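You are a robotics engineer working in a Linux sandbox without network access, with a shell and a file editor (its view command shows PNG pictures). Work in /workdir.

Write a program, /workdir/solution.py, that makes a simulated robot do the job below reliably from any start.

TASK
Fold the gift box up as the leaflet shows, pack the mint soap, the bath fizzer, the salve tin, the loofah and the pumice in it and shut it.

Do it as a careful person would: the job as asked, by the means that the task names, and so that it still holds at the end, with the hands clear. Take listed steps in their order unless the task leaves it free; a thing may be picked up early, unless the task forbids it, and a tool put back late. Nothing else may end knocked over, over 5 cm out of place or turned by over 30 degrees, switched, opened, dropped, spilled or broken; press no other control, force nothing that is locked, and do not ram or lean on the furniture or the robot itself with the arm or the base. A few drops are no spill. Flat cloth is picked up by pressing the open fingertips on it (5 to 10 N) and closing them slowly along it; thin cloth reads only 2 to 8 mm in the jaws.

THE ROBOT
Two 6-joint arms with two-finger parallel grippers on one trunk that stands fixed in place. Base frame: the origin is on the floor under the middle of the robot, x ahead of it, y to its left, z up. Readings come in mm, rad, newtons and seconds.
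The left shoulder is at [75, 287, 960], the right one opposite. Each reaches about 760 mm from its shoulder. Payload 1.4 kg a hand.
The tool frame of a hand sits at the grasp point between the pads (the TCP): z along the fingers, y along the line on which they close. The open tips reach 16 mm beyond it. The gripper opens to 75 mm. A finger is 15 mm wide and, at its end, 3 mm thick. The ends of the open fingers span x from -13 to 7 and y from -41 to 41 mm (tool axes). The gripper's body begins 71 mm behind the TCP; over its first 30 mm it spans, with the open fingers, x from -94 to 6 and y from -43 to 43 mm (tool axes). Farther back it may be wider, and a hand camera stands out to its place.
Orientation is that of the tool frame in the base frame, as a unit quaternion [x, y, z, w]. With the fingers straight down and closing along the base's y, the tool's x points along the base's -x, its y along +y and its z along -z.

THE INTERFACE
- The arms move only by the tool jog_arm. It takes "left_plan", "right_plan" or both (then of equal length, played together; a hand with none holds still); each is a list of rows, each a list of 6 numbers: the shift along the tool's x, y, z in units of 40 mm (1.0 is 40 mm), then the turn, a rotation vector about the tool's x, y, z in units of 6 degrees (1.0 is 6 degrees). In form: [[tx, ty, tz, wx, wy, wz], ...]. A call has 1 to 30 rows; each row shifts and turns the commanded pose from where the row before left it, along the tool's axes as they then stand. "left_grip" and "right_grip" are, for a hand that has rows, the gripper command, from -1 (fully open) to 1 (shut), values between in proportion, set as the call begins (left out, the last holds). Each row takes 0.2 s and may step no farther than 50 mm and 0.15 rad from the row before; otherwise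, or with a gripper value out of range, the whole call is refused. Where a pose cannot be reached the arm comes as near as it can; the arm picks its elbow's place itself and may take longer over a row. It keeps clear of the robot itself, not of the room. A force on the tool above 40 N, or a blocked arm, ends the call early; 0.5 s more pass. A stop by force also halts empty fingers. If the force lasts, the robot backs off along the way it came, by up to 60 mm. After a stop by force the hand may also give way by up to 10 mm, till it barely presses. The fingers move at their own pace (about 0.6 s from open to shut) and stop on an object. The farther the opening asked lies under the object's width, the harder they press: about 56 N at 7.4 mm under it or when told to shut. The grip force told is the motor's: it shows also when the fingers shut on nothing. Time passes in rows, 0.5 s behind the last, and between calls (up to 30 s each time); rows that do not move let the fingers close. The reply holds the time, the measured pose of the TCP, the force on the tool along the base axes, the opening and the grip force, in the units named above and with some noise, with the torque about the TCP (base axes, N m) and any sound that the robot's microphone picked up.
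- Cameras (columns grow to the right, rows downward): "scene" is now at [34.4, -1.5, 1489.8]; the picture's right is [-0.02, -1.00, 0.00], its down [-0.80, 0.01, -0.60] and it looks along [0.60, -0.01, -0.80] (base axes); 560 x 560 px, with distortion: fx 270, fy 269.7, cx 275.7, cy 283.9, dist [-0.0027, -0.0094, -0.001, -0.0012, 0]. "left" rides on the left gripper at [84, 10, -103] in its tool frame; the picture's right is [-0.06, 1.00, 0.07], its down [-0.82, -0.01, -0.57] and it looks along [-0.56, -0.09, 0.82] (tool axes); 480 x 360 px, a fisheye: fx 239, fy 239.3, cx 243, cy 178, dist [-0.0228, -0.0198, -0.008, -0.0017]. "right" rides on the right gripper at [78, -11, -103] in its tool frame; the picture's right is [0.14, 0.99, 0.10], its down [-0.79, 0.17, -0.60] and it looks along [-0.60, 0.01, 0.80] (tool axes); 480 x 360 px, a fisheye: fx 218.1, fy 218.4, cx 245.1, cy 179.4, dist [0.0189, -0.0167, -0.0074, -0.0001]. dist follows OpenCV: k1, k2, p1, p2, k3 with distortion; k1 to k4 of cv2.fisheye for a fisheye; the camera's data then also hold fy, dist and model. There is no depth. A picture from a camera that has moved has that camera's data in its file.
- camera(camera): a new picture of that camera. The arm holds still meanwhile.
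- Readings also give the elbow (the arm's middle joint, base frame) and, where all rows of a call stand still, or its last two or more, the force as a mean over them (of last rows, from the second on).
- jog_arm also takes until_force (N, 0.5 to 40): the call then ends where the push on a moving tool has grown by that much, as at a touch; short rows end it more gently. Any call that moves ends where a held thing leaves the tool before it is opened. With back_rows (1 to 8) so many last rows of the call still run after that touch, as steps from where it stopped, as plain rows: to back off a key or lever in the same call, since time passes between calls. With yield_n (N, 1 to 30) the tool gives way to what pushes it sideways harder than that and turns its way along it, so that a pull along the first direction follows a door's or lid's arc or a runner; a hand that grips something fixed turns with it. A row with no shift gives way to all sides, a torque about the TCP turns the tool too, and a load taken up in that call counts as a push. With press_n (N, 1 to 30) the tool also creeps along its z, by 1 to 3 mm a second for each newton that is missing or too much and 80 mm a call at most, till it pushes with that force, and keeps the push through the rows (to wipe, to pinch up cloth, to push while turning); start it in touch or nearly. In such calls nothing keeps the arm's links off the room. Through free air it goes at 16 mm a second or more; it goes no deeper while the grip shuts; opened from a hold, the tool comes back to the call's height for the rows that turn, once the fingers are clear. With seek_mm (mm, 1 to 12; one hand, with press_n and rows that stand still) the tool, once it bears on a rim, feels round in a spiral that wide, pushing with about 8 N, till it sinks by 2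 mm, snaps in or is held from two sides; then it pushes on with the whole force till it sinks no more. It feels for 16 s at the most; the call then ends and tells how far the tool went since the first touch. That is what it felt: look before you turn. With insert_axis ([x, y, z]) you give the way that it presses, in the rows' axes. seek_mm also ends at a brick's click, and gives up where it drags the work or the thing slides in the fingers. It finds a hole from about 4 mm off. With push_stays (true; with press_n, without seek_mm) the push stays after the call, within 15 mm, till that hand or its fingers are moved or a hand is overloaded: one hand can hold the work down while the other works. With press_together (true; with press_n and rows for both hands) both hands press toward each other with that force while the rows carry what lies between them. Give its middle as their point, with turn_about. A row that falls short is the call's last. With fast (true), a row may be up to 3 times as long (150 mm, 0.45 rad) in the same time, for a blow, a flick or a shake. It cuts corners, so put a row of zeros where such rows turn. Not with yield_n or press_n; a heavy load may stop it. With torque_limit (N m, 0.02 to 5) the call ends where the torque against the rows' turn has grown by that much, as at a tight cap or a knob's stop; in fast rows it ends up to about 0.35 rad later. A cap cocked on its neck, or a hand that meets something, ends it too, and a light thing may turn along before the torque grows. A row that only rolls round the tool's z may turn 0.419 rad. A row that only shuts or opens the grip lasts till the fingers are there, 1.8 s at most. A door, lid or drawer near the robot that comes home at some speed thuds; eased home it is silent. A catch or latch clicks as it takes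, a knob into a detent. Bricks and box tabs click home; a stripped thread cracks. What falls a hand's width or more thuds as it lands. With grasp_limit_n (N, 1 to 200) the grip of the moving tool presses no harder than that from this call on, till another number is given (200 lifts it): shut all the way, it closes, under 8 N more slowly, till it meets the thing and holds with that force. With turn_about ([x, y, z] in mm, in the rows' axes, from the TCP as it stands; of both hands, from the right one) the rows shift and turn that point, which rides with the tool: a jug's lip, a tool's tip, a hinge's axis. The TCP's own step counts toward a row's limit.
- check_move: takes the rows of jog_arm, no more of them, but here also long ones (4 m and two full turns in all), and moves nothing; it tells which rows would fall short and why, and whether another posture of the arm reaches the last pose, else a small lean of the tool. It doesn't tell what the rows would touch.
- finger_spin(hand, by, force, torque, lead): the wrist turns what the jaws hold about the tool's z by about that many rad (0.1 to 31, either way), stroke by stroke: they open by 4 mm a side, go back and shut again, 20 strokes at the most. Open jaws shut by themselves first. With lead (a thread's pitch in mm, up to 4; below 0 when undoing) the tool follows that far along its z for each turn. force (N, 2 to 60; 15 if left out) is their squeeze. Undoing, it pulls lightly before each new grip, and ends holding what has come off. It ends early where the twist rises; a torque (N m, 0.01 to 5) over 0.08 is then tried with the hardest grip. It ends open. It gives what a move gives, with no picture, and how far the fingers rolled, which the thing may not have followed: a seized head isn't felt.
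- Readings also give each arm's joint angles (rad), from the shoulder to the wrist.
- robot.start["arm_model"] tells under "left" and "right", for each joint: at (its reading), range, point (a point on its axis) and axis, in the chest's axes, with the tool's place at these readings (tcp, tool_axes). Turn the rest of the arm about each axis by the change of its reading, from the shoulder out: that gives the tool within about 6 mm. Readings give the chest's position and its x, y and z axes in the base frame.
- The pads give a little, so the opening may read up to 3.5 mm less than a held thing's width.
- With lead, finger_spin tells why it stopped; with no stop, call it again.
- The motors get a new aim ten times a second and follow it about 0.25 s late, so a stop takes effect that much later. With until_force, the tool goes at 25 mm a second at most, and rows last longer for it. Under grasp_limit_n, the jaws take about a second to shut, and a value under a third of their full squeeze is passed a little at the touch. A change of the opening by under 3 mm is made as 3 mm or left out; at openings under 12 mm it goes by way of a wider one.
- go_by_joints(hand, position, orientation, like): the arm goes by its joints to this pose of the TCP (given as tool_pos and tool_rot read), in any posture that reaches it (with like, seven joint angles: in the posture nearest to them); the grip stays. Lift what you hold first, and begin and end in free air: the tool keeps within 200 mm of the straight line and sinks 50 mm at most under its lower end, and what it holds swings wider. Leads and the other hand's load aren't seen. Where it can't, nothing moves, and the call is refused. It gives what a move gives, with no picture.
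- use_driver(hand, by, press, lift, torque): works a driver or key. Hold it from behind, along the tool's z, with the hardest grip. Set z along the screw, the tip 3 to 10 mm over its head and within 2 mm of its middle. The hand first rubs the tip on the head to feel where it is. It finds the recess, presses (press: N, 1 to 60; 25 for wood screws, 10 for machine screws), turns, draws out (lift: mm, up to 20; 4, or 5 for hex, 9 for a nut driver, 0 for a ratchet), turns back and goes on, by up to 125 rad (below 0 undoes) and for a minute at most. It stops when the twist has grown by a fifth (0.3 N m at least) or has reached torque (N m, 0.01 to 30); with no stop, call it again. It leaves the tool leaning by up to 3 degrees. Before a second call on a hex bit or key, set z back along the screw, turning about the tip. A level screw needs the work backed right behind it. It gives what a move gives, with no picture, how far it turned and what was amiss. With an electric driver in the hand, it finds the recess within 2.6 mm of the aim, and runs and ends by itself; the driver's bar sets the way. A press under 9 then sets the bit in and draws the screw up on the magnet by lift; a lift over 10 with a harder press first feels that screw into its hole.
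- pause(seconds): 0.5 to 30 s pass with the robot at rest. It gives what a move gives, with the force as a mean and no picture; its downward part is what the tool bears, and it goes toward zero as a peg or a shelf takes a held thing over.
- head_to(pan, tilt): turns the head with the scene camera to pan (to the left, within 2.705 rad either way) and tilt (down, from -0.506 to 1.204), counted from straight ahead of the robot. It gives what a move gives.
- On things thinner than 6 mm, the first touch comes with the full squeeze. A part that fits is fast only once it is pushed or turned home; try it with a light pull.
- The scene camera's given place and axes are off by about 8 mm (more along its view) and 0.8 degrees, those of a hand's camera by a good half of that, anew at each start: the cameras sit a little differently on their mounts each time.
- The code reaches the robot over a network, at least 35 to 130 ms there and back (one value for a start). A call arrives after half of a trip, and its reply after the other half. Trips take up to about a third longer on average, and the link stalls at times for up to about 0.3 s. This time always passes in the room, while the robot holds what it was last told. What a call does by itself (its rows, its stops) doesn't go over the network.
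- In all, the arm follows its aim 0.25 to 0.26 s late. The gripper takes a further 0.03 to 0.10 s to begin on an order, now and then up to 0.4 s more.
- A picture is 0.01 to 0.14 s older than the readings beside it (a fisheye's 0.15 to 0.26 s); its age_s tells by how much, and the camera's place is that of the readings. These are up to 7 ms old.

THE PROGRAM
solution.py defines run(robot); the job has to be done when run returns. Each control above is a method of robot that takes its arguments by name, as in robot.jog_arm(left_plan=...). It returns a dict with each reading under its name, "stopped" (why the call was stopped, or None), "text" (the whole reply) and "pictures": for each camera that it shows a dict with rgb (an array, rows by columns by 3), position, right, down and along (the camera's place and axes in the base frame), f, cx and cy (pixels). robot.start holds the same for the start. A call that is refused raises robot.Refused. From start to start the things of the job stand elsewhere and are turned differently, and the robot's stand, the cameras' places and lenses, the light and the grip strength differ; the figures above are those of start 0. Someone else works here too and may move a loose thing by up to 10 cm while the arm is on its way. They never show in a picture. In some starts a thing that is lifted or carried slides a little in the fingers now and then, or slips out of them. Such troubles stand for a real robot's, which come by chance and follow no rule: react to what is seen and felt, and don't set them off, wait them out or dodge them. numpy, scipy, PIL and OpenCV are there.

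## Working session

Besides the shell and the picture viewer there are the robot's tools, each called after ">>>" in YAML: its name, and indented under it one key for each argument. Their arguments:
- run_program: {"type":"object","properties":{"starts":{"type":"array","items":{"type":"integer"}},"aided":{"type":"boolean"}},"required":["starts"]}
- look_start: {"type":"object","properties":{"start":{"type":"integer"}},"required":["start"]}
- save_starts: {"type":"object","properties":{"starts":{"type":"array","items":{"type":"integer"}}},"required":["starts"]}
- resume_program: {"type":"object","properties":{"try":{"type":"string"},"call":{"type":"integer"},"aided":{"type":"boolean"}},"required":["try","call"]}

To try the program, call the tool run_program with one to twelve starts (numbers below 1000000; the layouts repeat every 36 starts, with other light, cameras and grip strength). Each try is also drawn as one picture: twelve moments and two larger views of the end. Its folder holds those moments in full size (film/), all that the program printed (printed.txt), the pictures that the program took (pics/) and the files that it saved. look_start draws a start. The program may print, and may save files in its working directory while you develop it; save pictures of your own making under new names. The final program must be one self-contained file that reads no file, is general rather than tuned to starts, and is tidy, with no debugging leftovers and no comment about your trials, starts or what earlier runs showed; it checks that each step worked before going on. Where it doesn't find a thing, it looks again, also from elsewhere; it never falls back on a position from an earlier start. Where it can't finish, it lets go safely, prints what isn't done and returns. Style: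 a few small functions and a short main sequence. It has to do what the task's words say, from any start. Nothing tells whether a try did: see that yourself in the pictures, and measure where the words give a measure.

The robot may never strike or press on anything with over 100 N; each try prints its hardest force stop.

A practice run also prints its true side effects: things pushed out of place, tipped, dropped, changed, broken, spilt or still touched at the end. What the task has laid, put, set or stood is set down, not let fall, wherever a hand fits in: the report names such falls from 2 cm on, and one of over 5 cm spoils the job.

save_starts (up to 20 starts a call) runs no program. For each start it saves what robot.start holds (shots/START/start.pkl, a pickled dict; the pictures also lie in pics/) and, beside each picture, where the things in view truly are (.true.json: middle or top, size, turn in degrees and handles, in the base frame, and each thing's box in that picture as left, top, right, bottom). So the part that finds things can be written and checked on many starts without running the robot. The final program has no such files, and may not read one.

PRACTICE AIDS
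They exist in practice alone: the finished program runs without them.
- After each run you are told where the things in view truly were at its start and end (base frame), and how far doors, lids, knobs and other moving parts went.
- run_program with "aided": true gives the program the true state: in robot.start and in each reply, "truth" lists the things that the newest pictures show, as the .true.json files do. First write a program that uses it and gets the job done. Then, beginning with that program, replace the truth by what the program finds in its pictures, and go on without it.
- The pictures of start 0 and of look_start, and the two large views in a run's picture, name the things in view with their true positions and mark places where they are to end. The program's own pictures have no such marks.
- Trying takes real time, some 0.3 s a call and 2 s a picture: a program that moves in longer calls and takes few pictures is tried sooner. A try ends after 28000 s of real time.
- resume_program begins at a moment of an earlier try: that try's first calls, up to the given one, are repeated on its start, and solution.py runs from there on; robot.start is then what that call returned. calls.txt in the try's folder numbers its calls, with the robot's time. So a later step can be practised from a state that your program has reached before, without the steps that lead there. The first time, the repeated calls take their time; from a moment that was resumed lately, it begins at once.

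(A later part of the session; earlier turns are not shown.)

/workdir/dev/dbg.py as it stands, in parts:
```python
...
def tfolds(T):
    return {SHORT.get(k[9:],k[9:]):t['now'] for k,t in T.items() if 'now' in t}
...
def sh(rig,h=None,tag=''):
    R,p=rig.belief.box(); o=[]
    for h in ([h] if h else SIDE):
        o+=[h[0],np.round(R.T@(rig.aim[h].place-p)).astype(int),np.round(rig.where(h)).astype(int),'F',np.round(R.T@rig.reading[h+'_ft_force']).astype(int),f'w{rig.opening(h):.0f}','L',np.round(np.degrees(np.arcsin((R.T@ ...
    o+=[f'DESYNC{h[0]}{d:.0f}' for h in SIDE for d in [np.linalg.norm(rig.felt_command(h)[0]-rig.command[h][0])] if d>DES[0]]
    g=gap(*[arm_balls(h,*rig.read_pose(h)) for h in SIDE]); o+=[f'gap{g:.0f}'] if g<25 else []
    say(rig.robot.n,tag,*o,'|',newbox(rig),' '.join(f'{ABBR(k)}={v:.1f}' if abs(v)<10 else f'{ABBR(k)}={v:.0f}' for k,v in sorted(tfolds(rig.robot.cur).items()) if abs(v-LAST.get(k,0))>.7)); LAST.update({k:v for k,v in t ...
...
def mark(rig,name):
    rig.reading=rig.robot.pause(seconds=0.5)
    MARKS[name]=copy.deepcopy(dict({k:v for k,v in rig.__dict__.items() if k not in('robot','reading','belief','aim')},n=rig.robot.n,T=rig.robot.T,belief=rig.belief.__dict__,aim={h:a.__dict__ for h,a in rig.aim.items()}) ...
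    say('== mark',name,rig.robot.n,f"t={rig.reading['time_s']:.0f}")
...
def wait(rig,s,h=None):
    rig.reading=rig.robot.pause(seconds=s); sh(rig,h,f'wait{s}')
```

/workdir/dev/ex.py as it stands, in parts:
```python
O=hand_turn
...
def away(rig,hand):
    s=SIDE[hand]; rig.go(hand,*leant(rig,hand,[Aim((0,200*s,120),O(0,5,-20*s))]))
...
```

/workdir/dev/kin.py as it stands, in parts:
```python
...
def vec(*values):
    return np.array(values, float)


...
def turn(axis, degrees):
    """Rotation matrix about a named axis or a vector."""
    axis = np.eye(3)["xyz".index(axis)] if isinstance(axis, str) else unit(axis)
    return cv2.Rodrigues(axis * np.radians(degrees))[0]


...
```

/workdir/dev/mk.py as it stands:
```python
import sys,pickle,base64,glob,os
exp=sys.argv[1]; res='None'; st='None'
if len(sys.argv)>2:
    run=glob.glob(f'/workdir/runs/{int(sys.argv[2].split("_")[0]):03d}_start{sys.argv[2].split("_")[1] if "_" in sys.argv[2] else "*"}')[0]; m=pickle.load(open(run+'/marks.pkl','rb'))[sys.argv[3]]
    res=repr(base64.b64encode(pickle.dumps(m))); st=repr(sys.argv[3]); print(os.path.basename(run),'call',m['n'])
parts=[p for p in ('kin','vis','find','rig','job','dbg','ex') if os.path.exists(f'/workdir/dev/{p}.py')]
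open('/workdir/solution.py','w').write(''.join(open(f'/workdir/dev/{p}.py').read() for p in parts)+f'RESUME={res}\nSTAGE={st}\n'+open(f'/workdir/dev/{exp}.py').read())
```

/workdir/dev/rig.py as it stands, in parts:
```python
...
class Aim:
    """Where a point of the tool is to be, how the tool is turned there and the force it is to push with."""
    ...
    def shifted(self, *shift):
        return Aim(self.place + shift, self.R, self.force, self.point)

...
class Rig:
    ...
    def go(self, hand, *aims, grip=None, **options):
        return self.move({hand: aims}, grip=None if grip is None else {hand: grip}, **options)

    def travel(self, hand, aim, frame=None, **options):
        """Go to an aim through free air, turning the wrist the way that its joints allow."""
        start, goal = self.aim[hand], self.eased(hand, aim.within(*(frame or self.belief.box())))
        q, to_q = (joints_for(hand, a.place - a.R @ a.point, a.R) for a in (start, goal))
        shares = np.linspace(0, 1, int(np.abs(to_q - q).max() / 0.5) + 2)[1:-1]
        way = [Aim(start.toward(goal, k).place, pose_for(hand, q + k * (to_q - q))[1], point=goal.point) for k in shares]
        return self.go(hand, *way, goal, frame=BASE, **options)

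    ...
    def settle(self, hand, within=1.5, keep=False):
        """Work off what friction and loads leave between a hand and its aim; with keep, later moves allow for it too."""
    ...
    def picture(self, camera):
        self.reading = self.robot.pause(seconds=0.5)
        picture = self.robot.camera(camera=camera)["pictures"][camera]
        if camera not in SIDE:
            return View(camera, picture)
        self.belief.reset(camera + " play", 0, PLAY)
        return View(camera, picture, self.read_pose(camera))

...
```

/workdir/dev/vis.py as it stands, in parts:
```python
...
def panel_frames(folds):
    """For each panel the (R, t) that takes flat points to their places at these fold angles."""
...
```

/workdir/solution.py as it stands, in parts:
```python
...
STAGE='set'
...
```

```bash
cd /workdir && cat dev/kin.py dev/vis.py
```

```text
import cv2
import numpy as np
from scipy.optimize import least_squares
from scipy.spatial.transform import Rotation as Rot

SIDE = {"left": 1.0, "right": -1.0}
JOINT_RANGE = np.array([[-2.583, 3.019], [-1.536, 2.059], [0.035, 3.054],
                        [-1.536, 1.536], [0.035, 3.107], [-2.059, 2.059]])
UPPER_ARM, FOREARM, FOREARM_BEND = 264.0, np.hypot(245, 60), np.arctan2(60, 245)
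HAND_PARTS = np.array([[84, 0, -104, 30], [30, 0, -135, 22], [-44, 0, -122, 36], [-44, 0, -166, 42], [-15, 0, -30, 24],
                       [-78, 28, -88, 20], [-78, -28, -88, 20], [-10, 28, -88, 20], [-10, -28, -88, 20]], float)
PLATE_FRONT, PLATE_TOP = 165.0, 900.0
DOWN = np.diag([-1.0, 1.0, -1.0])


def vec(*values):
    return np.array(values, float)


def unit(v):
    return np.asarray(v, float) / np.linalg.norm(v)


def turn(axis, degrees):
    """Rotation matrix about a named axis or a vector."""
    axis = np.eye(3)["xyz".index(axis)] if isinstance(axis, str) else unit(axis)
    return cv2.Rodrigues(axis * np.radians(degrees))[0]


def joints_for(hand, p, R):
    """The six joint angles that put the tool at a pose, or stretch the arm toward it."""
    side = SIDE[hand]
    wrist = p - R @ vec(44.0, 0, 166.3) - vec(60, 300 * side, 960)
    azimuth = np.arctan2(wrist[1], wrist[0])
    local = turn("z", -np.degrees(azimuth)) @ R
    pitch = np.arctan2(-local[2, 2], local[0, 2])
    yaw = np.arcsin(np.clip(local[1, 2], -1, 1))
    rest = (turn("y", np.degrees(pitch)) @ turn("z", np.degrees(yaw))).T @ local
    roll = np.arctan2(rest[2, 1], rest[1, 1])
    out = np.hypot(*wrist[:2]) - 20 - 74 * np.cos(pitch)
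    up = wrist[2] + 74 * np.sin(pitch)
    cosine = (out ** 2 + up ** 2 - UPPER_ARM ** 2 - FOREARM ** 2) / (2 * UPPER_ARM * FOREARM)
    bend = np.arccos(np.clip(cosine, -1, 1))
    shoulder = np.arctan2(out, up) - np.arctan2(FOREARM * np.sin(bend), UPPER_ARM + FOREARM * np.cos(bend))
    elbow = bend + FOREARM_BEND - max(cosine - 1, 0)
    return vec(-side * azimuth, shoulder, elbow, pitch - shoulder - elbow + np.pi / 2,
               np.pi / 2 + side * yaw, -side * roll)


def margins(hand, p, R):
    """What is left at a pose to each joint's limit (degrees) and to the robot's own mounting plate (2 mm)."""
    q = joints_for(hand, p, R)
    parts = HAND_PARTS[:, :3] @ R.T + p
    plate = np.maximum(parts[:, 0] - PLATE_FRONT, parts[:, 2] - PLATE_TOP) - HAND_PARTS[:, 3]
    return np.r_[np.degrees(np.r_[q - JOINT_RANGE[:, 0], JOINT_RANGE[:, 1] - q, q[2] - 0.5]), plate]


def arm_balls(hand, p, R):
    """Balls (x, y, z, radius) that cover the hand and the forearm."""
    q, side = joints_for(hand, p, R), SIDE[hand]
    fore, swing = q[1] + q[2] - FOREARM_BEND, turn("z", -side * np.degrees(q[0]))
    elbow = vec(20 + UPPER_ARM * np.sin(q[1]), 0, UPPER_ARM * np.cos(q[1]))
    forearm = elbow + np.outer(np.linspace(0, FOREARM, 6), (np.sin(fore), 0, np.cos(fore)))
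    pitch = q[1:4].sum() - np.pi / 2
    forearm = np.r_[forearm, [forearm[-1] + turn("y", np.degrees(pitch)) @ vec(68, 0, 62)]]
    places = np.r_[forearm @ swing.T + vec(60, 300 * side, 960), HAND_PARTS[:, :3] @ R.T + p]
    return np.c_[places, np.r_[65, 60, 50, 45, 45, 48, 45, HAND_PARTS[:, 3]]]


def gap(one, other):
    """The clearance between two sets of balls."""
    return (np.linalg.norm(one[:, None, :3] - other[:, :3], axis=2) - one[:, None, 3] - other[:, 3]).min()


def slack(hand, p, R):
    return margins(hand, p, R).min()


STIFFNESS = vec(80, 80, 80, 10, 10, 10) * 1000.0


def pose_for(hand, q):
    """The tool's pose at six joint angles."""
    side = SIDE[hand]
    fore = q[1] + q[2] - FOREARM_BEND
    pitch = q[1] + q[2] + q[3] - np.pi / 2
    wrist = vec(20 + UPPER_ARM * np.sin(q[1]) + FOREARM * np.sin(fore) + 74 * np.cos(pitch), 0,
                UPPER_ARM * np.cos(q[1]) + FOREARM * np.cos(fore) - 74 * np.sin(pitch))
    swing = Rot.from_euler("z", -side * q[0]).as_matrix()
    R = swing @ Rot.from_euler("YZX", [pitch, side * (q[4] - np.pi / 2), -side * q[5]]).as_matrix()
    R = R @ np.array([[0.0, 0, 1], [0, 1, 0], [-1, 0, 0]])
    return vec(60, 300 * side, 960) + swing @ wrist + R @ vec(44.0, 0, 166.3), R


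def jacobian(hand, q, point=vec(0, 0, 0)):
    p, R = pose_for(hand, q)
    columns = []
    for step in np.eye(6) * 1e-5:
        p1, R1 = pose_for(hand, q + step)
        columns.append(np.r_[p1 + R1 @ point - p - R @ point, Rot.from_matrix(R1 @ R.T).as_rotvec()] / 1e-5)
    return np.array(columns).T


CARD = 3.0
GLARE = 0.4
PLAY = [0.15, 0.12, 0.12, 0.3, 0.3, 0.3]


def mirrored(half):
    return list(half) + [(u, -v) for u, v in reversed(half)]


def box_panels():
    """name: (parent, a point of the hinge, its axis, outline), all on the flat blank.

    The box's frame has its origin on the table under the middle of the floor,
    u from the front wall to the lid, v to the left and w up.
    """
    panels = {
        "floor": (None, None, None, mirrored([(-76.5, 96.5), (76.5, 96.5)])),
        "front": ("floor", (-76.5, 0), (0, 1), mirrored([(-126, 98), (-76.5, 98)])),
        "top": ("front", (-126, 0), (0, 1), mirrored([(-132.5, 94.5), (-126, 94.5)])),
        "inner": ("top", (-132.5, 0), (0, 1), mirrored(
            [(-178.6, 35), (-181.8, 37), (-181.8, 69), (-178.6, 71), (-178.6, 91), (-132.5, 94.5)])),
        "back": ("floor", (76.5, 0), (0, -1), mirrored([(76.5, 97), (126, 97)])),
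        "lid": ("back", (126, 0), (0, -1), mirrored([(126, 91.5), (268.5, 91.5)])),
        "flap": ("lid", (268.5, 0), (0, -1), mirrored([(268.5, 87), (309, 75)])),
    }
    for name, s in SIDE.items():
        def on_side(points):
            return [(u, s * v) for u, v in points][::int(s)]
        panels[name + " side"] = ("floor", (0, 96.5 * s), (s, 0), on_side(
            [(-73.2, 96.5), (-73.2, 146), (73.2, 146), (73.2, 96.5)]))
        panels[name + " front ear"] = (name + " side", (-73.2, 0), (0, 1), on_side(
            [(-132, 100), (-132, 134), (-114, 144.3), (-73.2, 144.3), (-73.2, 100)]))
        panels[name + " back ear"] = (name + " side", (73.2, 0), (0, -1), on_side(
            [(73.2, 99.5), (73.2, 144), (110, 144), (128.2, 133), (128.2, 99.5)]))
        panels[name + " wing"] = ("lid", (0, 91.5 * s), (s, 0), on_side(
            [(131, 91.5), (134, 102), (142, 112), (156, 123), (177, 132.3), (246, 132.3), (262, 91.5)]))
    return panels


PANELS = box_panels()
FOLDS = list(PANELS)[1:]


def panel_frames(folds):
    """For each panel the (R, t) that takes flat points to their places at these fold angles."""
    frames = {"floor": (np.eye(3), np.zeros(3))}
    for name, (parent, point, axis, _) in PANELS.items():
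        if parent:
            R, t = frames[parent]
            hinge, own = vec(*point, CARD / 2), turn(vec(*axis, 0), folds.get(name, 0.0))
            frames[name] = (R @ own, R @ (hinge - own @ hinge) + t)
    return frames


def rim_samples(spacing=7.0):
    """Points along the panels' outlines: panel index, place and direction."""
    samples = []
    for index, (_, _, _, outline) in enumerate(PANELS.values()):
        for a, b in zip(outline, outline[1:] + outline[:1]):
            a, b = vec(*a, 0), vec(*b, 0)
            count = int(np.linalg.norm(b - a) / spacing)
            for k in range(count):
                samples.append((index, a + (b - a) * (k + 0.5) / count, unit(b - a)))
    return [np.array(column) for column in zip(*samples)]


RIM_PANEL, RIM_POINT, RIM_ALONG = rim_samples()


class View:
    """One picture with its lens; mount is the camera's given place on its hand, or else in the base frame."""

    def __init__(self, name, picture, tool=None):
        self.name, self.lens = name, picture
        self.rgb = picture["rgb"].astype(np.float32)
        R = Rot.from_matrix(np.array([picture[k] for k in ("right", "down", "along")]).T).as_matrix()
        self.mount = (R, vec(*picture["position"]))
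        if tool:
            self.mount = (tool[1].T @ R, tool[1].T @ (self.mount[1] - tool[0]))
            self.joints = joints_for(name, *tool)

    def pixels(self, X):
        """Pixels of points that are given in the camera's axes."""
        lens, d = self.lens, self.lens["dist"]
        if lens["model"] == "fisheye":
            radius = np.hypot(X[..., 0], X[..., 1]) + 1e-9
            angle = np.arctan2(radius, X[..., 2])
            t = np.minimum(angle, 1.25) ** 2
            scale = angle * (1 + t * (d[0] + t * (d[1] + t * (d[2] + t * d[3])))) / radius
            x, y = X[..., 0] * scale, X[..., 1] * scale
        else:
            depth = np.maximum(X[..., 2], 1.0)
            a, b = X[..., 0] / depth, X[..., 1] / depth
            r = np.minimum(a * a + b * b, 3.0)
            scale = 1 + r * (d[0] + r * (d[1] + r * d[4]))
            x = a * scale + 2 * d[2] * a * b + d[3] * (r + 2 * a * a)
            y = b * scale + d[2] * (r + 2 * b * b) + 2 * d[3] * a * b
        return np.stack([lens["f"] * x + lens["cx"], lens["fy"] * y + lens["cy"]], -1)


def sample(image, pixels):
    flat = pixels.reshape(len(pixels), -1, 2).astype(np.float32)
    values = cv2.remap(image, flat[..., 0], flat[..., 1], cv2.INTER_LINEAR)
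    return values.reshape(pixels.shape[:-1] + image.shape[2:])


def placed(folds, panel, points):
    frames = list(panel_frames(folds).values())
    R, t = np.array([f[0] for f in frames]), np.array([f[1] for f in frames])
    return np.einsum("nij,nj->ni", R[panel], points) + t[panel]


def silhouette(view, R, t, folds):
    """The rim points on the box's outline in a picture, where R and t take box points to the camera."""
    height, width = view.rgb.shape[:2]
    mask = np.zeros((2 * height, 2 * width), np.uint8)
    for (_, _, _, outline), (Rp, tp) in zip(PANELS.values(), panel_frames(folds).values()):
        ring = np.array([np.linspace(vec(*a, CARD / 2), vec(*b, CARD / 2), 8)
                         for a, b in zip(outline, outline[1:] + outline[:1])]).reshape(-1, 3)
        cv2.fillPoly(mask, [np.round(2 * view.pixels((ring @ Rp.T + tp) @ R.T + t)).astype(np.int32)], 255)

    def shown(points):
        return view.pixels(placed(folds, RIM_PANEL, points) @ R.T + t)

    low, high = shown(RIM_POINT), shown(RIM_POINT + vec(0, 0, CARD))
    along = shown(RIM_POINT + RIM_ALONG) - low
    length = np.linalg.norm(along, axis=1, keepdims=True) + 1e-9
    normal = along[:, ::-1] * vec(1, -1) / length
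    middle, steps = (low + high) / 2, vec(1.5, 3, 5)[:, None]
    ahead, behind = (sample(mask, 2 * (middle[:, None] + s * steps * normal[:, None])) > 127 for s in (1, -1))
    normal *= np.where(ahead.all(1), -1, 1)[:, None]
    keep = (ahead.all(1) & ~behind.any(1)) | (behind.all(1) & ~ahead.any(1))
    keep &= (length[:, 0] > 0.12) & (middle > 4).all(1) & (middle < vec(width - 5, height - 5)).all(1)
    points = RIM_POINT + vec(0, 0, CARD) * (((high - low) * normal).sum(1) > 0)[:, None]
    return RIM_PANEL[keep], points[keep], normal[keep]


def edge_offsets(view, pixels, normal, reach):
    """How far along each normal the card's edge lies in the picture, and how clear it is."""
    steps = np.arange(-reach - 3, reach + 3.01, 0.5)
    across = normal[:, ::-1] * vec(1, -1)
    line = pixels[:, None] + steps[:, None] * normal[:, None]
    colours = np.mean([sample(view.rgb, line + k * across[:, None]) for k in (-1.5, -0.5, 0.5, 1.5)], 0)
    pink = colours[..., 2] - 0.4 * colours[..., 1]
    total = np.cumsum(pink, 1)
    step = (2 * total[:, 5:-7] - total[:, 2:-10] - total[:, 9:-3] + pink[:, 6:-6]) / 3
    red = colours[..., 0]
    level = np.percentile(red[:, :4], 75)
    lit = (red[:, :-12] > 0.4 * level) & (red[:, 12:] > 0.22 * level) & (red[:, 6:-6] > 0.2 * level)
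    score = step / (colours[:, :-12, 2] + 25) * lit
    best = np.argmax(score * (1 - 0.4 * (steps[6:-6] / reach) ** 2), 1)
    inner = np.clip(best, 1, score.shape[1] - 2)
    a, b, c = (step[np.arange(len(best)), inner + k] for k in (-1, 0, 1))
    fraction = np.clip(0.5 * (a - c) / np.minimum(a - 2 * b + c, -1e-6), -1, 1)
    clear = np.clip((score[np.arange(len(best)), inner] - 0.02) / 0.04, 0, 1) * (best == inner)
    return steps[6:-6][inner] + 0.5 * fraction, clear, lit[:, lit.shape[1] // 2]


def fit_outline(view, model, start, reaches):
    """Fit model(z) -> (R, t, folds) to the box's outline, where z is standard normal beforehand.

    Gives z, what the picture tells about it (an information matrix) and the share of the outline that was met.
    """
    z = start.copy()
    for reach in reaches:
        panel, points, normal = silhouette(view, *model(z))
        if len(points) < 12:
            return z, None, 0.0

        def shown(values):
            R, t, folds = model(values)
            return view.pixels(placed(folds, panel, points) @ R.T + t) + GLARE * normal

        pixels = shown(z)
        offsets, clear, lit = edge_offsets(view, pixels, normal, reach)
        J = np.array([((shown(z + d) - pixels) * normal).sum(1) / 0.01 for d in 0.01 * np.eye(len(z))]).T
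        change = np.zeros(len(z))
        for scale in reach * vec(1.5, 0.9, 0.6, 0.45, 0.3, 0.3):
            weight = clear / (1 + ((offsets - J @ change) / scale) ** 2) ** 2 / (0.3 * reach) ** 2
            information = J.T @ (J * weight[:, None])
            change = np.linalg.solve(information + np.eye(len(z)), J.T @ (weight * offsets) - z)
        z = z + change
    met = (clear > 0.3) & (np.abs(offsets - J @ change) < 1.2)
    view.debug = (pixels, normal, offsets, clear, panel, points)
    return z, information, met.sum() / max(lit.sum(), 0.6 * len(met), 12)


def nudged(R, t, x):
    """A frame shifted by x[:3] (mm) and turned by x[3:6] (degrees) in its own axes."""
    return R @ Rot.from_rotvec(np.radians(x[3:6])).as_matrix(), t + R @ x[:3]


def fingertip(view, guess):
    """The pixel of the point of the dark finger near a guess, or None against a dark ground."""
    grid = np.stack(np.meshgrid(np.arange(-26, 26, 0.25), np.arange(-26, 30, 0.25)), -1) + guess
    red = sample(view.rgb[..., 0], grid)
    bright, dark = np.percentile(red[:100], 30), np.percentile(red, 4)
    if bright < 2.5 * dark + 20:
        return None
    _, labels, stats, _ = cv2.connectedComponentsWithStats((red < (bright + dark) / 2).astype(np.uint8))
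    finger = 1 + np.argmax(stats[1:, 4])
    top = stats[finger, 1]
    if top == 0 or top + stats[finger, 3] < len(red):
        return None
    columns = np.nonzero(labels[top:top + 8] == finger)[1]
    return vec(grid[0, columns, 0].mean(), grid[top, 0, 1])


class Belief:
    """A Kalman filter over the box's place and folds and the errors of the arms and cameras."""

    def __init__(self):
        spreads = {"box": [15, 15, 8, 3], "scene mount": [5, 5, 12, 0.7, 0.7, 0.7]}
        for hand in SIDE:
            spreads[hand + " joints"] = [1, 1, 1, 2.2, 2.2, 3.2]
            spreads[hand + " play"] = PLAY
            spreads[hand + " foot"] = [6, 6, 2]
            spreads[hand + " mount"] = [2.6, 2.6, 7, 0.4, 0.4, 0.4]
        spreads.update({name: [0.0] for name in FOLDS})
        ends = np.cumsum([len(s) for s in spreads.values()])
        self.at = {name: np.arange(end - len(s), end) for (name, s), end in zip(spreads.items(), ends)}
        self.mean = np.zeros(ends[-1])
        self.cov = np.diag(np.concatenate(list(spreads.values())) ** 2.0)

    def get(self, name, x=None):
        return (self.mean if x is None else x)[self.at[name]]

    def reset(self, name, value, spread):
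        at = self.at[name]
        self.mean[at], self.cov[at], self.cov[:, at] = value, 0, 0
        self.cov[at, at] = np.square(spread)

    def loosen(self, name, spread):
        self.cov[self.at[name], self.at[name]] += np.square(spread)

    def folds(self, x=None):
        return {name: self.get(name, x)[0] for name in FOLDS}

    def box(self, x=None):
        place = self.get("box", x)
        return turn("z", place[3]), place[:3]

    def joint_error(self, hand, x=None):
        return np.radians(self.get(hand + " joints", x) + self.get(hand + " play", x))

    def tool(self, hand, q, x=None):
        """Where the tool truly is at these joint readings."""
        p, R = pose_for(hand, q + self.joint_error(hand, x))
        return p + self.get(hand + " foot", x), R

    def camera(self, view, x=None):
        """Where the camera truly was for a picture."""
        R, p = nudged(*view.mount, self.get(view.name + " mount", x))
        if view.name not in SIDE:
            return R, p
        tool_p, tool_R = self.tool(view.name, view.joints, x)
        return tool_R @ R, tool_p + tool_R @ p

    def observe(self, predict, seen, noise):
        """Take in a measurement that predict(x) foretells, unless it is far off."""
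        expected = predict(self.mean)
        H = np.array([(predict(self.mean + d) - expected) / 1e-3 for d in 1e-3 * np.eye(len(self.mean))]).T
        inverse = np.linalg.inv(H @ self.cov @ H.T + noise ** 2 * np.eye(len(H)))
        if (seen - expected) @ inverse @ (seen - expected) > 25:
            return False
        gain = self.cov @ H.T @ inverse
        self.mean, self.cov = self.mean + gain @ (seen - expected), self.cov - gain @ H @ self.cov
        return True

    def see_fingers(self, view, opening):
        """Place the hand's camera by the two fingertips in its picture."""
        tips = np.array([[6.0, s * (opening / 2 + 1.6), 16.0] for s in (-1, 1)])

        def predict(x):
            R, p = nudged(*view.mount, self.get(view.name + " mount", x))
            return view.pixels((tips - p) @ R).ravel()

        found = [fingertip(view, guess) for guess in predict(self.mean).reshape(2, 2)]
        return all(tip is not None for tip in found) and self.observe(predict, np.ravel(found), 0.8)

    def see_box(self, view, enough=0.5):
        """Match the box to a picture; tells the share of its outline that was met."""
        used = np.concatenate([at for name, at in self.at.items()
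                               if name == "box" or name in FOLDS or name.startswith(view.name)])
        sizes, axes = np.linalg.eigh(self.cov[np.ix_(used, used)])
        basis = self.cov[:, used] @ axes[:, sizes > 1e-5] / np.sqrt(sizes[sizes > 1e-5])

        def model(z):
            x = self.mean + basis @ z
            (camera_R, camera_p), (box_R, box_p) = self.camera(view, x), self.box(x)
            return camera_R.T @ box_R, camera_R.T @ (box_p - camera_p), self.folds(x)

        count = basis.shape[1]
        starts = [np.zeros(count)] * 2 + list(np.random.default_rng(0).normal(size=(8, count)))
        best = (None, None, 0.0)
        for k, start in enumerate(starts):
            fit = fit_outline(view, model, start, (20, 13, 8, 5, 3, 3) if k else (8, 5, 3, 3))
            best = fit if fit[2] > best[2] + 0.01 else best
            if best[2] > 0.95 - 0.03 * k:
                break
        z, information, share = best
        if share >= enough:
            gained = np.eye(count) - np.linalg.inv(information + np.eye(count))
            self.mean, self.cov = self.mean + basis @ z, self.cov - basis @ gained @ basis.T
        return share
```

```bash
cd /workdir && cat dev/e9.py dev/e8.py dev/e11.py dev/e12.py dev/feas.py dev/off.py dev/L dev/P
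```

```text
def flatten(rig,hand,s,forces=(8,15,25),secs=10):
    def P(a,F=0,r=38,lift=0):
        c,n=np.cos(np.radians(a)),np.sin(np.radians(a)); push=vec(0,-s*n,c)
        return Aim(vec(0,s*(96.5+r*c),1.5+r*n+lift)-4*push,O(0,8,-s*np.interp(a,(60,170),(30,10))),F*push)
    rig.go(hand,P(50,lift=70),P(50),grip=0); rig.go(hand,P(80,1),P(105,2),P(130,4),P(150,6),speed=80)
    for F in (15,20,24,24,27,27):
        rig.go(hand,P(155,F)); u,v,w=rig.where(hand); a=np.degrees(np.arctan2(w-1.5,s*v-96.5)+4/np.hypot(w-1.5,s*v-96.5)); say('   est',a)
        if a>150: break
    rig.go(hand,P(152,10))
    wait(rig,secs,hand)
    rig.go(hand,P(150,4),P(125,2),P(100,1),P(75),P(50),P(50,lift=70),speed=60)
def nudge(rig,hand,s):
    P=lambda v,w,F=0:Aim((0,s*v,w),O(0,8,-s*20),(0,-s*F,0))
    rig.go(hand,P(125,90),P(125,38),P(97,38,1.5),P(125,38),P(125,90),speed=80)
def main(rig):
    DES[0]=60
    if STAGE=='lears':
        VERB[0]=0; hold(rig,'left',0,10,18); VERB[0]=1; sync(rig,'left')
        flatten(rig,'right',-1)
        ear(rig,'right',-1,1,-40); ear(rig,'right',-1,-1,-40); ear(rig,'right',-1,-1,45); nudge(rig,'right',-1)
        VERB[0]=0; away(rig,'right'); ease(rig,'left'); VERB[0]=1
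        mark(rig,'ears')
    h='left'; G=lambda r=10:wall(1,-35,90,ahead=-18,r=r)
    rig.go(h,G(90),grip=30); sync(rig,h); rig.go(h,G()); rig.grip(h,0)
    rig.go(h,pitched(G(),-76.5,-24,4),pitched(G(),-76.5,-48,8)); wait(rig,4,h); rig.go(h,pitched(G(),-76.5,-24,4),G()); rig.grip(h,30); rig.go(h,G(90))
    sync(rig,h); VERB[0]=0; away(rig,h); hold(rig,"right",25,-10,18,O(30,15,33)); VERB[0]=1
    mark(rig,'hold')
def main(rig):
    h='left'; V=45; DES[0]=70
    L=lambda u,w,l,o=OPEN,F=0,D=0,a=8:Aim((u,V,w),O(-90,a,l),(F,0,-D),(0,-o/2,16))
    U=lambda u,w,l,o=0,F=0,D=0,a=8:Aim((u,V,w),O(-90,a,l),(F,0,-D),(0,o/2+2,16))
    if STAGE in('hold',):
        rig.go(h,L(-150,110,0).within(np.eye(3),vec(0,140,0)),L(-181,110,0),L(-181,14,2),grip=OPEN)
        rig.go(h,*[L(u,w,l,F=f) for u,w,l,f in ((-168,22,10,2),(-148,42,20,3),(-118,56,22,3))],speed=80)
        rig.go(h,L(-98,65,15,50,2),L(-80,68,12,50,2.5),grip=50); wait(rig,3,h)
        rig.go(h,L(-135,52,15,50),L(-160,75,5,50),L(-160,115,0,50))
        rig.go(h,U(-155,115,0),U(-155,62,0),grip=0)
        mark(rig,'up')
    if STAGE in('hold','up'):
        rig.go(h,U(-135,68,10,0,1),speed=80)
        rig.go(h,U(-105,83,18,42,2),U(-75,88,25,42,3),U(-55,82,30,42,6,3),U(-42,68,30,42,3,6),U(-40,53,20,42,0,7),speed=80,grip=42)
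        mark(rig,'over')
    if STAGE in('hold','up','over'):
        rig.go(h,L(-82,30,8,42,0,8),L(-81,18,3,42,0,6),speed=80)
        rig.grip(h,27); rig.go(h,L(-80,8,0,27,1,6))
        mark(rig,'deep')
    if STAGE!='pinched':
        rig.go(h,Aim((-72,V,8),O(-90,8,1)))
        rig.grip(h,0); sh(rig,h)
        VERB[0]=0; rig.go('right',Aim((25,-10,3),O(30,15,33)),Aim((25,-50,90),O(30,15,33))); away(rig,'right'); VERB[0]=1
        mark(rig,'pinched')
    rig.grip(h,0,9); rig.picture('right'); sh(rig,h)
    P=lambda a,D,w=53:Aim((-73.2,V-94*np.cos(np.radians(a))-87*np.sin(np.radians(a)),w),O(-90,-a,0),(0,0,-D),(-94,0,-71))
    rig.go(h,Aim((-73.2,V,11),O(-90,0,0),(0,0,-8)),Aim((-73.2,V,11),O(-90,-21,0),(0,0,-8)))
    for a,D in ((23,10),(24,18),(25,26),(26,33)): rig.go(h,P(a,D)); say('   tip',rig.where(h,TIP))
    wait(rig,2,h); rig.picture('right')
    rig.go(h,P(22,0,56)); rig.grip(h,30); sh(rig,h)
    rig.go(h,L(-73.2,120,0,0)); wait(rig,1,h)
    mark(rig,'roll')
def main(rig):
    h='left'; DES[0]=60
    if STAGE=='roll':
        VERB[0]=0; sync(rig,'scene'); carry(rig,255,260,0,10); VERB[0]=1
        mark(rig,'near')
    for n,hinge,out,w,flip in (('left wing',(205,91.5),(0,1),40.8,1),('right wing',(205,-91.5),(0,-1),40.8,-1),('flap',(268.5,0),(1,0),40.5,1)):
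        for k in range(5):
            th=tfolds(rig.robot.T).get(n,0)
            if th>90: break
            stroke(rig,h,hinge,out,w,th,flip)
        mark(rig,n)
def main(rig):
    h='left'; DES[0]=60
    if STAGE=='flap':
        for k in range(3):
            th=tfolds(rig.robot.T)['right wing']
            if th>90: break
            stroke(rig,h,(205,-91.5),(0,-1),40.8,th,-1)
        mark(rig,'wings')
    if STAGE in('flap','wings'):
        G=lambda r=18,lift=0:wall(1,10,90,ahead=38,r=r,lift=lift)
        VERB[0]=0; carry(rig,385,190,0); VERB[0]=1; say(rig.belief.get('box'))
        rig.go(h,G(100),G()); rig.grip(h,0)
        rig.go(h,pitched(G(),76.5,35,1),pitched(G(),76.5,66,1)); wait(rig,8,h)
        rig.go(h,pitched(G(),76.5,30,1),G()); rig.grip(h,30); rig.go(h,G(100))
        away(rig,h); sync(rig,'scene'); sh(rig,h)
        mark(rig,'back')
    b0=tfolds(rig.robot.T)['back']
    V=lambda r=18,F=0:Aim((-73,-50,r+4),O(90,35),(0,0,-F))
    def P(b,l,lean=10,off=0,F=0,D=0,r=252,lift=0):
        R,t=panel_frames({'back':b,'lid':l})['lid']; Rh=O(-10,lean,-8)
        if b+l-90<lean: return Aim(R@vec(270,40,0)+t+(off,0,lift),Rh,(-F,0,-D),(6,0,-2))
        return Aim(R@vec(r,40,0)+t+(off,0,lift),Rh,R@vec(0,0,F)-(0,0,D),(3,0,16))
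    if STAGE!='half':
        rig.go('right',V(100),V(),grip=36); rig.grip('right',0); rig.go('right',V(F=5))
        rig.go(h,P(b0,0,off=15,lift=70),P(b0,0,off=15),grip=0)
        rig.go(h,*[P(b,0,F=3) for b in np.linspace(b0+5,60,3)],speed=80)
        rig.go(h,P(75,0,F=2),P(90,0,F=1.5),speed=80)
        rig.go(h,P(90,12,F=1.5),P(90,25,F=1.5,D=2),speed=80)
        rig.go('right',V()); rig.grip('right',30); rig.go('right',V(60),V(70).within(np.eye(3),vec(0,-100,0))); away(rig,'right'); rig.picture('right'); sh(rig,h)
        mark(rig,'half')
    for l in (40,55,68,76,83):
        rig.go(h,P(89,l,F=1.5,D=1),speed=60)
    rig.go(h,P(90,90,D=5)); rig.go(h,P(90,90,D=15)); rig.picture('right'); wait(rig,3,h)
    rig.go(h,P(90,90)); rig.go(h,P(90,90,lift=80)); wait(rig,3,h); rig.picture('right'); sh(rig,h)
import sys; sys.path.insert(0,'/workdir/dev')
for p in ('kin','vis','rig'): exec(open(f'/workdir/dev/{p}.py').read())
np.set_printoptions(precision=0,suppress=True,linewidth=200)
O=hand_turn
def on(panel,aim,**folds): return aim.within(*panel_frames({k.replace('_',' '):v for k,v in folds.items()})[panel])
def pose(aim,box):
    a=aim.within(turn('z',box[2]),vec(box[0],box[1],738)); return a.place-a.R@a.point,a.R
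def sl(hand,aims,box): return min(slack(hand,*pose(a,box)) for a in aims)
def gp(hand,aims,holder,box):
    other='left' if hand=='right' else 'right'; hb=arm_balls(other,*pose(holder,box))
    return min(gap(arm_balls(hand,*pose(a,box)),hb) for a in aims)
def table(f,xs=(300,340,380),ys=(100,150,200),hs=(-15,0,15,30)):
    for h in hs: print('h',h,' | '.join(' '.join(f'{f((x,y,h)):4.0f}' for y in ys) for x in xs))
import sys,pickle,json,glob,copy; sys.path.insert(0,'/workdir/dev')
for _f in ('kin','vis','rig'): exec(open(f'/workdir/dev/{_f}.py').read())
np.set_printoptions(precision=1,suppress=True,linewidth=200)
O=hand_turn
class Fake:
    def __init__(s):
        s.start=pickle.load(open('/workdir/shots/27/start.pkl','rb'))
def load(run,name):
    rig=Rig(Fake()); m=pickle.load(open(glob.glob(f'/workdir/runs/{run:03d}_*')[0]+'/marks.pkl','rb'))[name]
    m.pop('n');m.pop('T'); rig.belief.__dict__.update(m.pop('belief')); rig.aim={h:Aim(**a) for h,a in m.pop('aim').items()}; rig.__dict__.update(m); return rig
def pts(hand,p,R):
    q=joints_for(hand,p,R); s=SIDE[hand]; sw=turn('z',-s*np.degrees(q[0])); b=vec(60,300*s,960)
    e=vec(20+264*np.sin(q[1]),0,264*np.cos(q[1])); f=q[1]+q[2]-FOREARM_BEND
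    j4=e+FOREARM*vec(np.sin(f),0,np.cos(f))
    return dict(q=np.degrees(q),elbow=b+sw@e,j4=b+sw@j4,j5=p-R@vec(44,0,166.3))
def desc(R):
    z=R[:,2]; return f'z{np.round(z,2)} x{np.round(R[:,0],2)}'
#!/bin/bash
cat $(ls -d /workdir/runs/* | tail -1)/log.txt | sed 's/  */ /g; s/\[ /[/g; s/ \]/]/g'
#!/usr/bin/env python3
import cv2,glob,sys,os
sys.path.insert(0,'/workdir/dev')
from mont import mont
run=sorted(glob.glob('/workdir/runs/*'))[-1] if sys.argv[1]=='-' else glob.glob(f'/workdir/runs/*{sys.argv[1]}*')[-1]
f=sorted(glob.glob(run+'/pics/*.png')); ix=[int(a) for a in sys.argv[2:]]
if not ix: print([(i,os.path.basename(x)[:-4]) for i,x in enumerate(f)]); sys.exit()
im=[cv2.imread(f[i]) for i in ix]
mont([cv2.resize(i[170:350,160:400],(480,360),interpolation=cv2.INTER_CUBIC) if i.shape[0]==560 else i for i in im],min(3,len(ix)) if len(ix)!=4 else 2,'/tmp/a.png',1,[os.path.basename(f[i]) for i in ix])
```

```bash
cd /workdir && ls runs | tail -3; ls runs/066_start27 runs/066_start27/pics | head -40; dev/P -
```

```text
064_start27
065_start27
066_start27
runs/066_start27:
calls.txt
film
film.png
log.pkl
log.txt
marks.pkl
pics
printed.txt
solution.py

runs/066_start27/pics:
565_left.json
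565_left.png
568_scene.json
568_scene.png
588_right.json
588_right.png
604_right.json
604_right.png
619_right.json
619_right.png
634_right.json
634_right.png
651_right.json
651_right.png
654_scene.json
654_scene.png
[(0, '565_left'), (1, '568_scene'), (2, '588_right'), (3, '604_right'), (4, '619_right'), (5, '634_right'), (6, '651_right'), (7, '654_scene')]
```

View /workdir/start0/pics/000_scene.png

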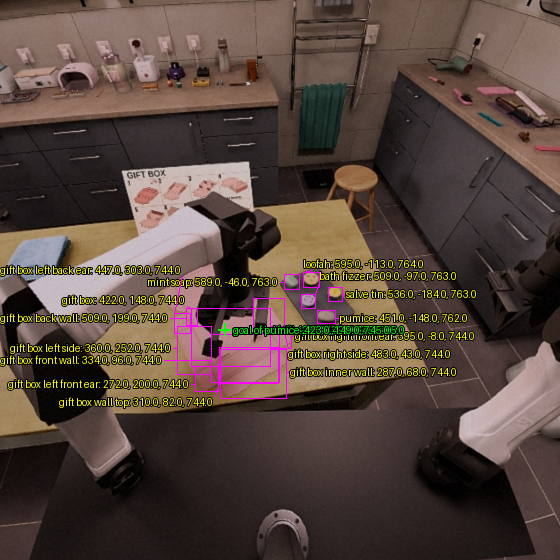

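```bash
cd /workdir && cat > dev/e13.py <<'E'
def main(rig):
    h='left'; DES[0]=80
    b0=tfolds(rig.robot.T)['back']
    S=lambda out=0,lift=0:Aim((-84-out,-15,12+lift),turn('y',-22)@O(90,20))
    def P(b,l,lean=20,off=0,F=0,D=0,r=250,lift=0):
        R,t=panel_frames({'back':b,'lid':l})['lid']; Rh=O(-10-l*.5,lean,-8)
        if b+l-90<lean: return Aim(R@vec(270,0,0)+t+(off,0,lift),Rh,(-F,0,-D),(6,0,-2))
        return Aim(R@vec(r,0,0)+t+(off,0,lift),Rh,R@vec(0,0,F)-(0,0,D),(3,0,16))
    if STAGE=='packed':
        VERB[0]=0; rig.travel('right',S(8,80),grip=0); rig.go('right',S(8)); rig.settle('right'); rig.go('right',S()); sh(rig,'right')
        rig.travel(h,P(b0,0,off=15,lift=70),grip=0); rig.go(h,P(b0,0,off=15)); VERB[0]=1
        rig.go(h,*[P(b,0,F=3) for b in np.linspace(b0+5,60,3)],speed=80); rig.picture('right'); sh(rig,'right')
        rig.go(h,P(75,0,F=2),P(90,0,F=1.5),P(90,12,F=1.5),speed=80); rig.picture('scene'); sh(rig,'right')
        for l in (30,42,50): rig.go(h,P(88,l,F=1,D=.5),speed=60)
        rig.picture('scene'); sh(rig,'right')
        mark(rig,'half')
    rig.go('right',S(20),S(20,10).shifted(0,-120,0)); away(rig,'right'); rig.picture('right'); sh(rig,h)
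    for l in (60,70,78,84):
        rig.go(h,P(89,l,F=1,D=1),speed=60)
    rig.go(h,P(90,90,D=5)); rig.picture('right'); sh(rig,h); rig.go(h,P(90,90,D=15)); wait(rig,3,h)
    rig.go(h,P(90,90)); rig.go(h,P(90,90,lift=80)); wait(rig,3,h); rig.picture('right'); sh(rig,h)
E
python3 dev/mk.py e13 66_27 packed
```

```text
066_start27 call 585
```

>>> resume_program:
  try: "066_start27"
  call: 585
  aided: true

```text
start 27: the program ran to its end; ended at 904 s after 38 calls; force stops 1, the hardest at 41 N; side effects: none; picture: runs/067_start27/film.png
truly, at the start (base frame, mm): gift box middle [368.0, 120.0, 733.0], turned -84.0 degrees; mint soap middle [384.0, -274.0, 752.0], turned 57.0 degrees; gift box inside top [370.0, 121.0, 735.0], turned -84.0 degrees; bath fizzer middle [412.0, -210.0, 752.0], turned -143.0 degrees; salve tin middle [305.0, -267.0, 752.0], turned -82.0 degrees; loofah middle [333.0, -169.0, 753.0]; pumice middle [378.0, -97.0, 753.0], turned 0.0 degrees; gift box front wall middle [267.0, 110.0, 733.0], turned to -0.0 degrees (shut 90.0, open 0.0); gift box wall top middle [240.0, 107.0, 733.0], turned to -0.0 degrees (shut 90.0, open 0.0); gift box inner wall middle [212.0, 104.0, 733.0], turned to -0.0 degrees (shut 90.0, open 0.0); treats board middle [362.0, -198.0, 736.0], turned 159.0 degrees; gift box right front ear middle [279.0, -11.0, 733.0], turned to -0.0 degrees (shut 90.0, open 0.0); gift box right side middle [381.0, 0.0, 733.0], turned to 0.0 degrees (shut 90.0, open 0.0); gift box left front ear middle [253.0, 230.0, 733.0], turned to -0.0 degrees (shut 90.0, open 0.0); gift box left side middle [355.0, 241.0, 733.0], turned to 0.0 degrees (shut 90.0, open 0.0); gift box back wall middle [469.0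, 131.0, 733.0], turned to -0.0 degrees (shut 90.0, open 0.0)
truly, at the end (base frame, mm): gift box middle [351.0, 99.0, 733.0], turned -64.0 degrees; mint soap middle [407.0, 66.0, 746.0], turned 6.0 degrees; gift box inside top [353.0, 100.0, 735.0], turned -64.0 degrees; bath fizzer middle [361.0, 94.0, 745.0], turned -28.0 degrees; salve tin middle [350.0, 38.0, 745.0], turned -24.0 degrees; loofah middle [305.0, 132.0, 747.0]; pumice middle [356.0, 160.0, 747.0], turned 47.0 degrees; gift box lid flap middle [434.0, 140.0, 914.0], turned to 86.5 degrees (shut 90.0, open 0.0); gift box right lid wing middle [474.0, 60.0, 845.0], turned to 97.4 degrees (shut 90.0, open 0.0); gift box right side middle [394.0, 13.0, 758.0], turned to 90.1 degrees (shut 90.0, open 0.0); gift box lid middle [451.0, 148.0, 841.0], turned to 41.4 degrees (shut 90.0, open 0.0); gift box wall top middle [285.0, 67.0, 782.0], turned to 94.9 degrees (shut 90.0, open 0.0); gift box left lid wing middle [396.0, 219.0, 845.0], turned to 101.5 degrees (shut 90.0, open 0.0); gift box inner wall middle [289.0, 69.0, 758.0], turned to 84.2 degrees (shut 90.0, open 0.0); gift box right back ear middle [448.0, 70.0, 758.0], turned to 87.7 degrees (shut 90.0, open 0.0); gift box front wall middle [282.0, 65.0, 758.0], turned to 89.5 degrees (shut 90.0, open 0.0)
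truly, parts that move: gift box front wall turns from 90 (shut) to 0 (open) degrees: -0 at the start, -0 to 89.5 on the way, 89.5 at the end; gift box wall top turns from 90 (shut) to 0 (open) degrees: -0 at the start, -0 to 94.9 on the way, 94.9 at the end; gift box inner wall turns from 90 (shut) to 0 (open) degrees: -0 at the start, -0 to 84.2 on the way, 84.2 at the end; gift box right front ear turns from 90 (shut) to 0 (open) degrees: -0 at the start, -0 to 89.6 on the way, 89.6 at the end; gift box right side turns from 90 (shut) to 0 (open) degrees: 0 at the start, 0 to 90.1 on the way, 90.1 at the end; gift box left front ear turns from 90 (shut) to 0 (open) degrees: -0 at the start, -0 to 89.6 on the way, 89.6 at the end; gift box left side turns from 90 (shut) to 0 (open) degrees: 0 at the start, 0 to 90.6 on the way, 90.6 at the end; gift box back wall turns from 90 (shut) to 0 (open) degrees: -0 at the start, -0 to 90.5 on the way, 84.2 at the end
```

```bash
cd /workdir && dev/L; dev/P -
```

```text
591 r [-84 -15 12] [-86 -16 13] F [-2 -1 0] w0 L [21 20] | [1 -2 -1] -0.6 back=20 front=89 lbe=86 lfe=90 ls=91 rbe=87 rs=90 top=89
594 l [175 0 168] [169 -1 166] F [4 -1 2] w0 L [17 -11] | [-7 -4 -1] 0.4 flap=92 lw=102 lid=9.7 rw=98
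596 r [-84 -15 12] [-88 -17 12] F [-2 0 1] w0 L [20 20] | rfe=90
597 l [48 0 192] [45 -2 191] F [2 -3 3] w0 L [16 -13] gap1 | [-7 -4 -1] -0.6 lid=10
599 r [-84 -15 12] [-89 -17 12] F [-1 -1 1] w0 L [20 20] gap1 | 
600 l [21 0 161] [24 -3 159] F [3 -2 2] w0 L [15 -16] gap-7 | [-8 -4 -1] 0.4 lid=24
601 l [0 0 147] [2 0 143] F [1 -2 1] w0 L [14 -16] gap-3 | lid=38
602 l [-13 0 135] [-11 1 132] F [3 -1 1] w0 L [12 -17] gap2 | lid=47
604 r [-84 -15 12] [-89 -17 12] F [-2 -1 0] w0 L [20 20] gap2 | 
== mark half 605 t=884
606 r [-104 -135 22] [-105 -136 21] F [0 1 1] w0 L [21 20] | 
607 r [0 -200 120] [-1 -201 121] F [-4 1 -1] w0 L [5 20] | back=90
609 l [-13 0 135] [-11 1 132] F [2 0 1] w0 L [12 -17] | 
610 l [-28 0 116] [-26 1 115] F [1 0 1] w0 L [11 -18] | lid=58
611 l [-38 0 97] [-36 1 96] F [0 1 2] w0 L [9 -19] | lid=68
612 l [-43 0 80] [-38 0 87] F [2 2 11] w0 L [8 -20] | back=89 flap=90 lid=74
613 l [-46 0 68] [-36 -1 86] F [2 5 18] w0 L [8 -21] | back=86 flap=86 lid=78
614 l [-48 0 52] [-37 1 82] F [-1 12 31] w0 L [7 -21] | top=90
616 l [-48 0 52] [-37 1 82] F [-1 8 29] w0 L [7 -21] | 
617 l [-48 0 52] [-39 4 78] F [-1 9 36] w0 L [7 -20] | top=94
 !! 618 stopped stopped (left hand): the force on the tool passed its limit at 41 N (the readings are from after the stop); the commanded pose is now the measured one
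618 wait3 l [-48 0 52] [-34 -1 90] F [1 0 3] w0 L [8 -22] | [-10 -5 -1] 1.4 lid=76 top=95
619 l [-48 0 52] [-22 -32 111] F [0 1 -1] w0 L [10 -29] DESYNCl81 | [-10 -6 -1] 1.4 back=84 lid=66 rbe=89
620 l [-48 0 132] [-27 -22 189] F [-1 2 -2] w0 L [10 -29] DESYNCl85 | lid=41 rbe=88
621 wait3 l [-48 0 132] [-27 -22 190] F [0 -1 -1] w0 L [10 -29] | 
623 l [-48 0 132] [-27 -22 190] F [0 0 0] w0 L [10 -29] | inner=84
[(0, '668_right'), (1, '671_scene'), (2, '676_scene'), (3, '681_right'), (4, '688_right'), (5, '695_right')]
```

```bash
cd /workdir && dev/P - 3 4 5 2
```

```text
(no output)
```

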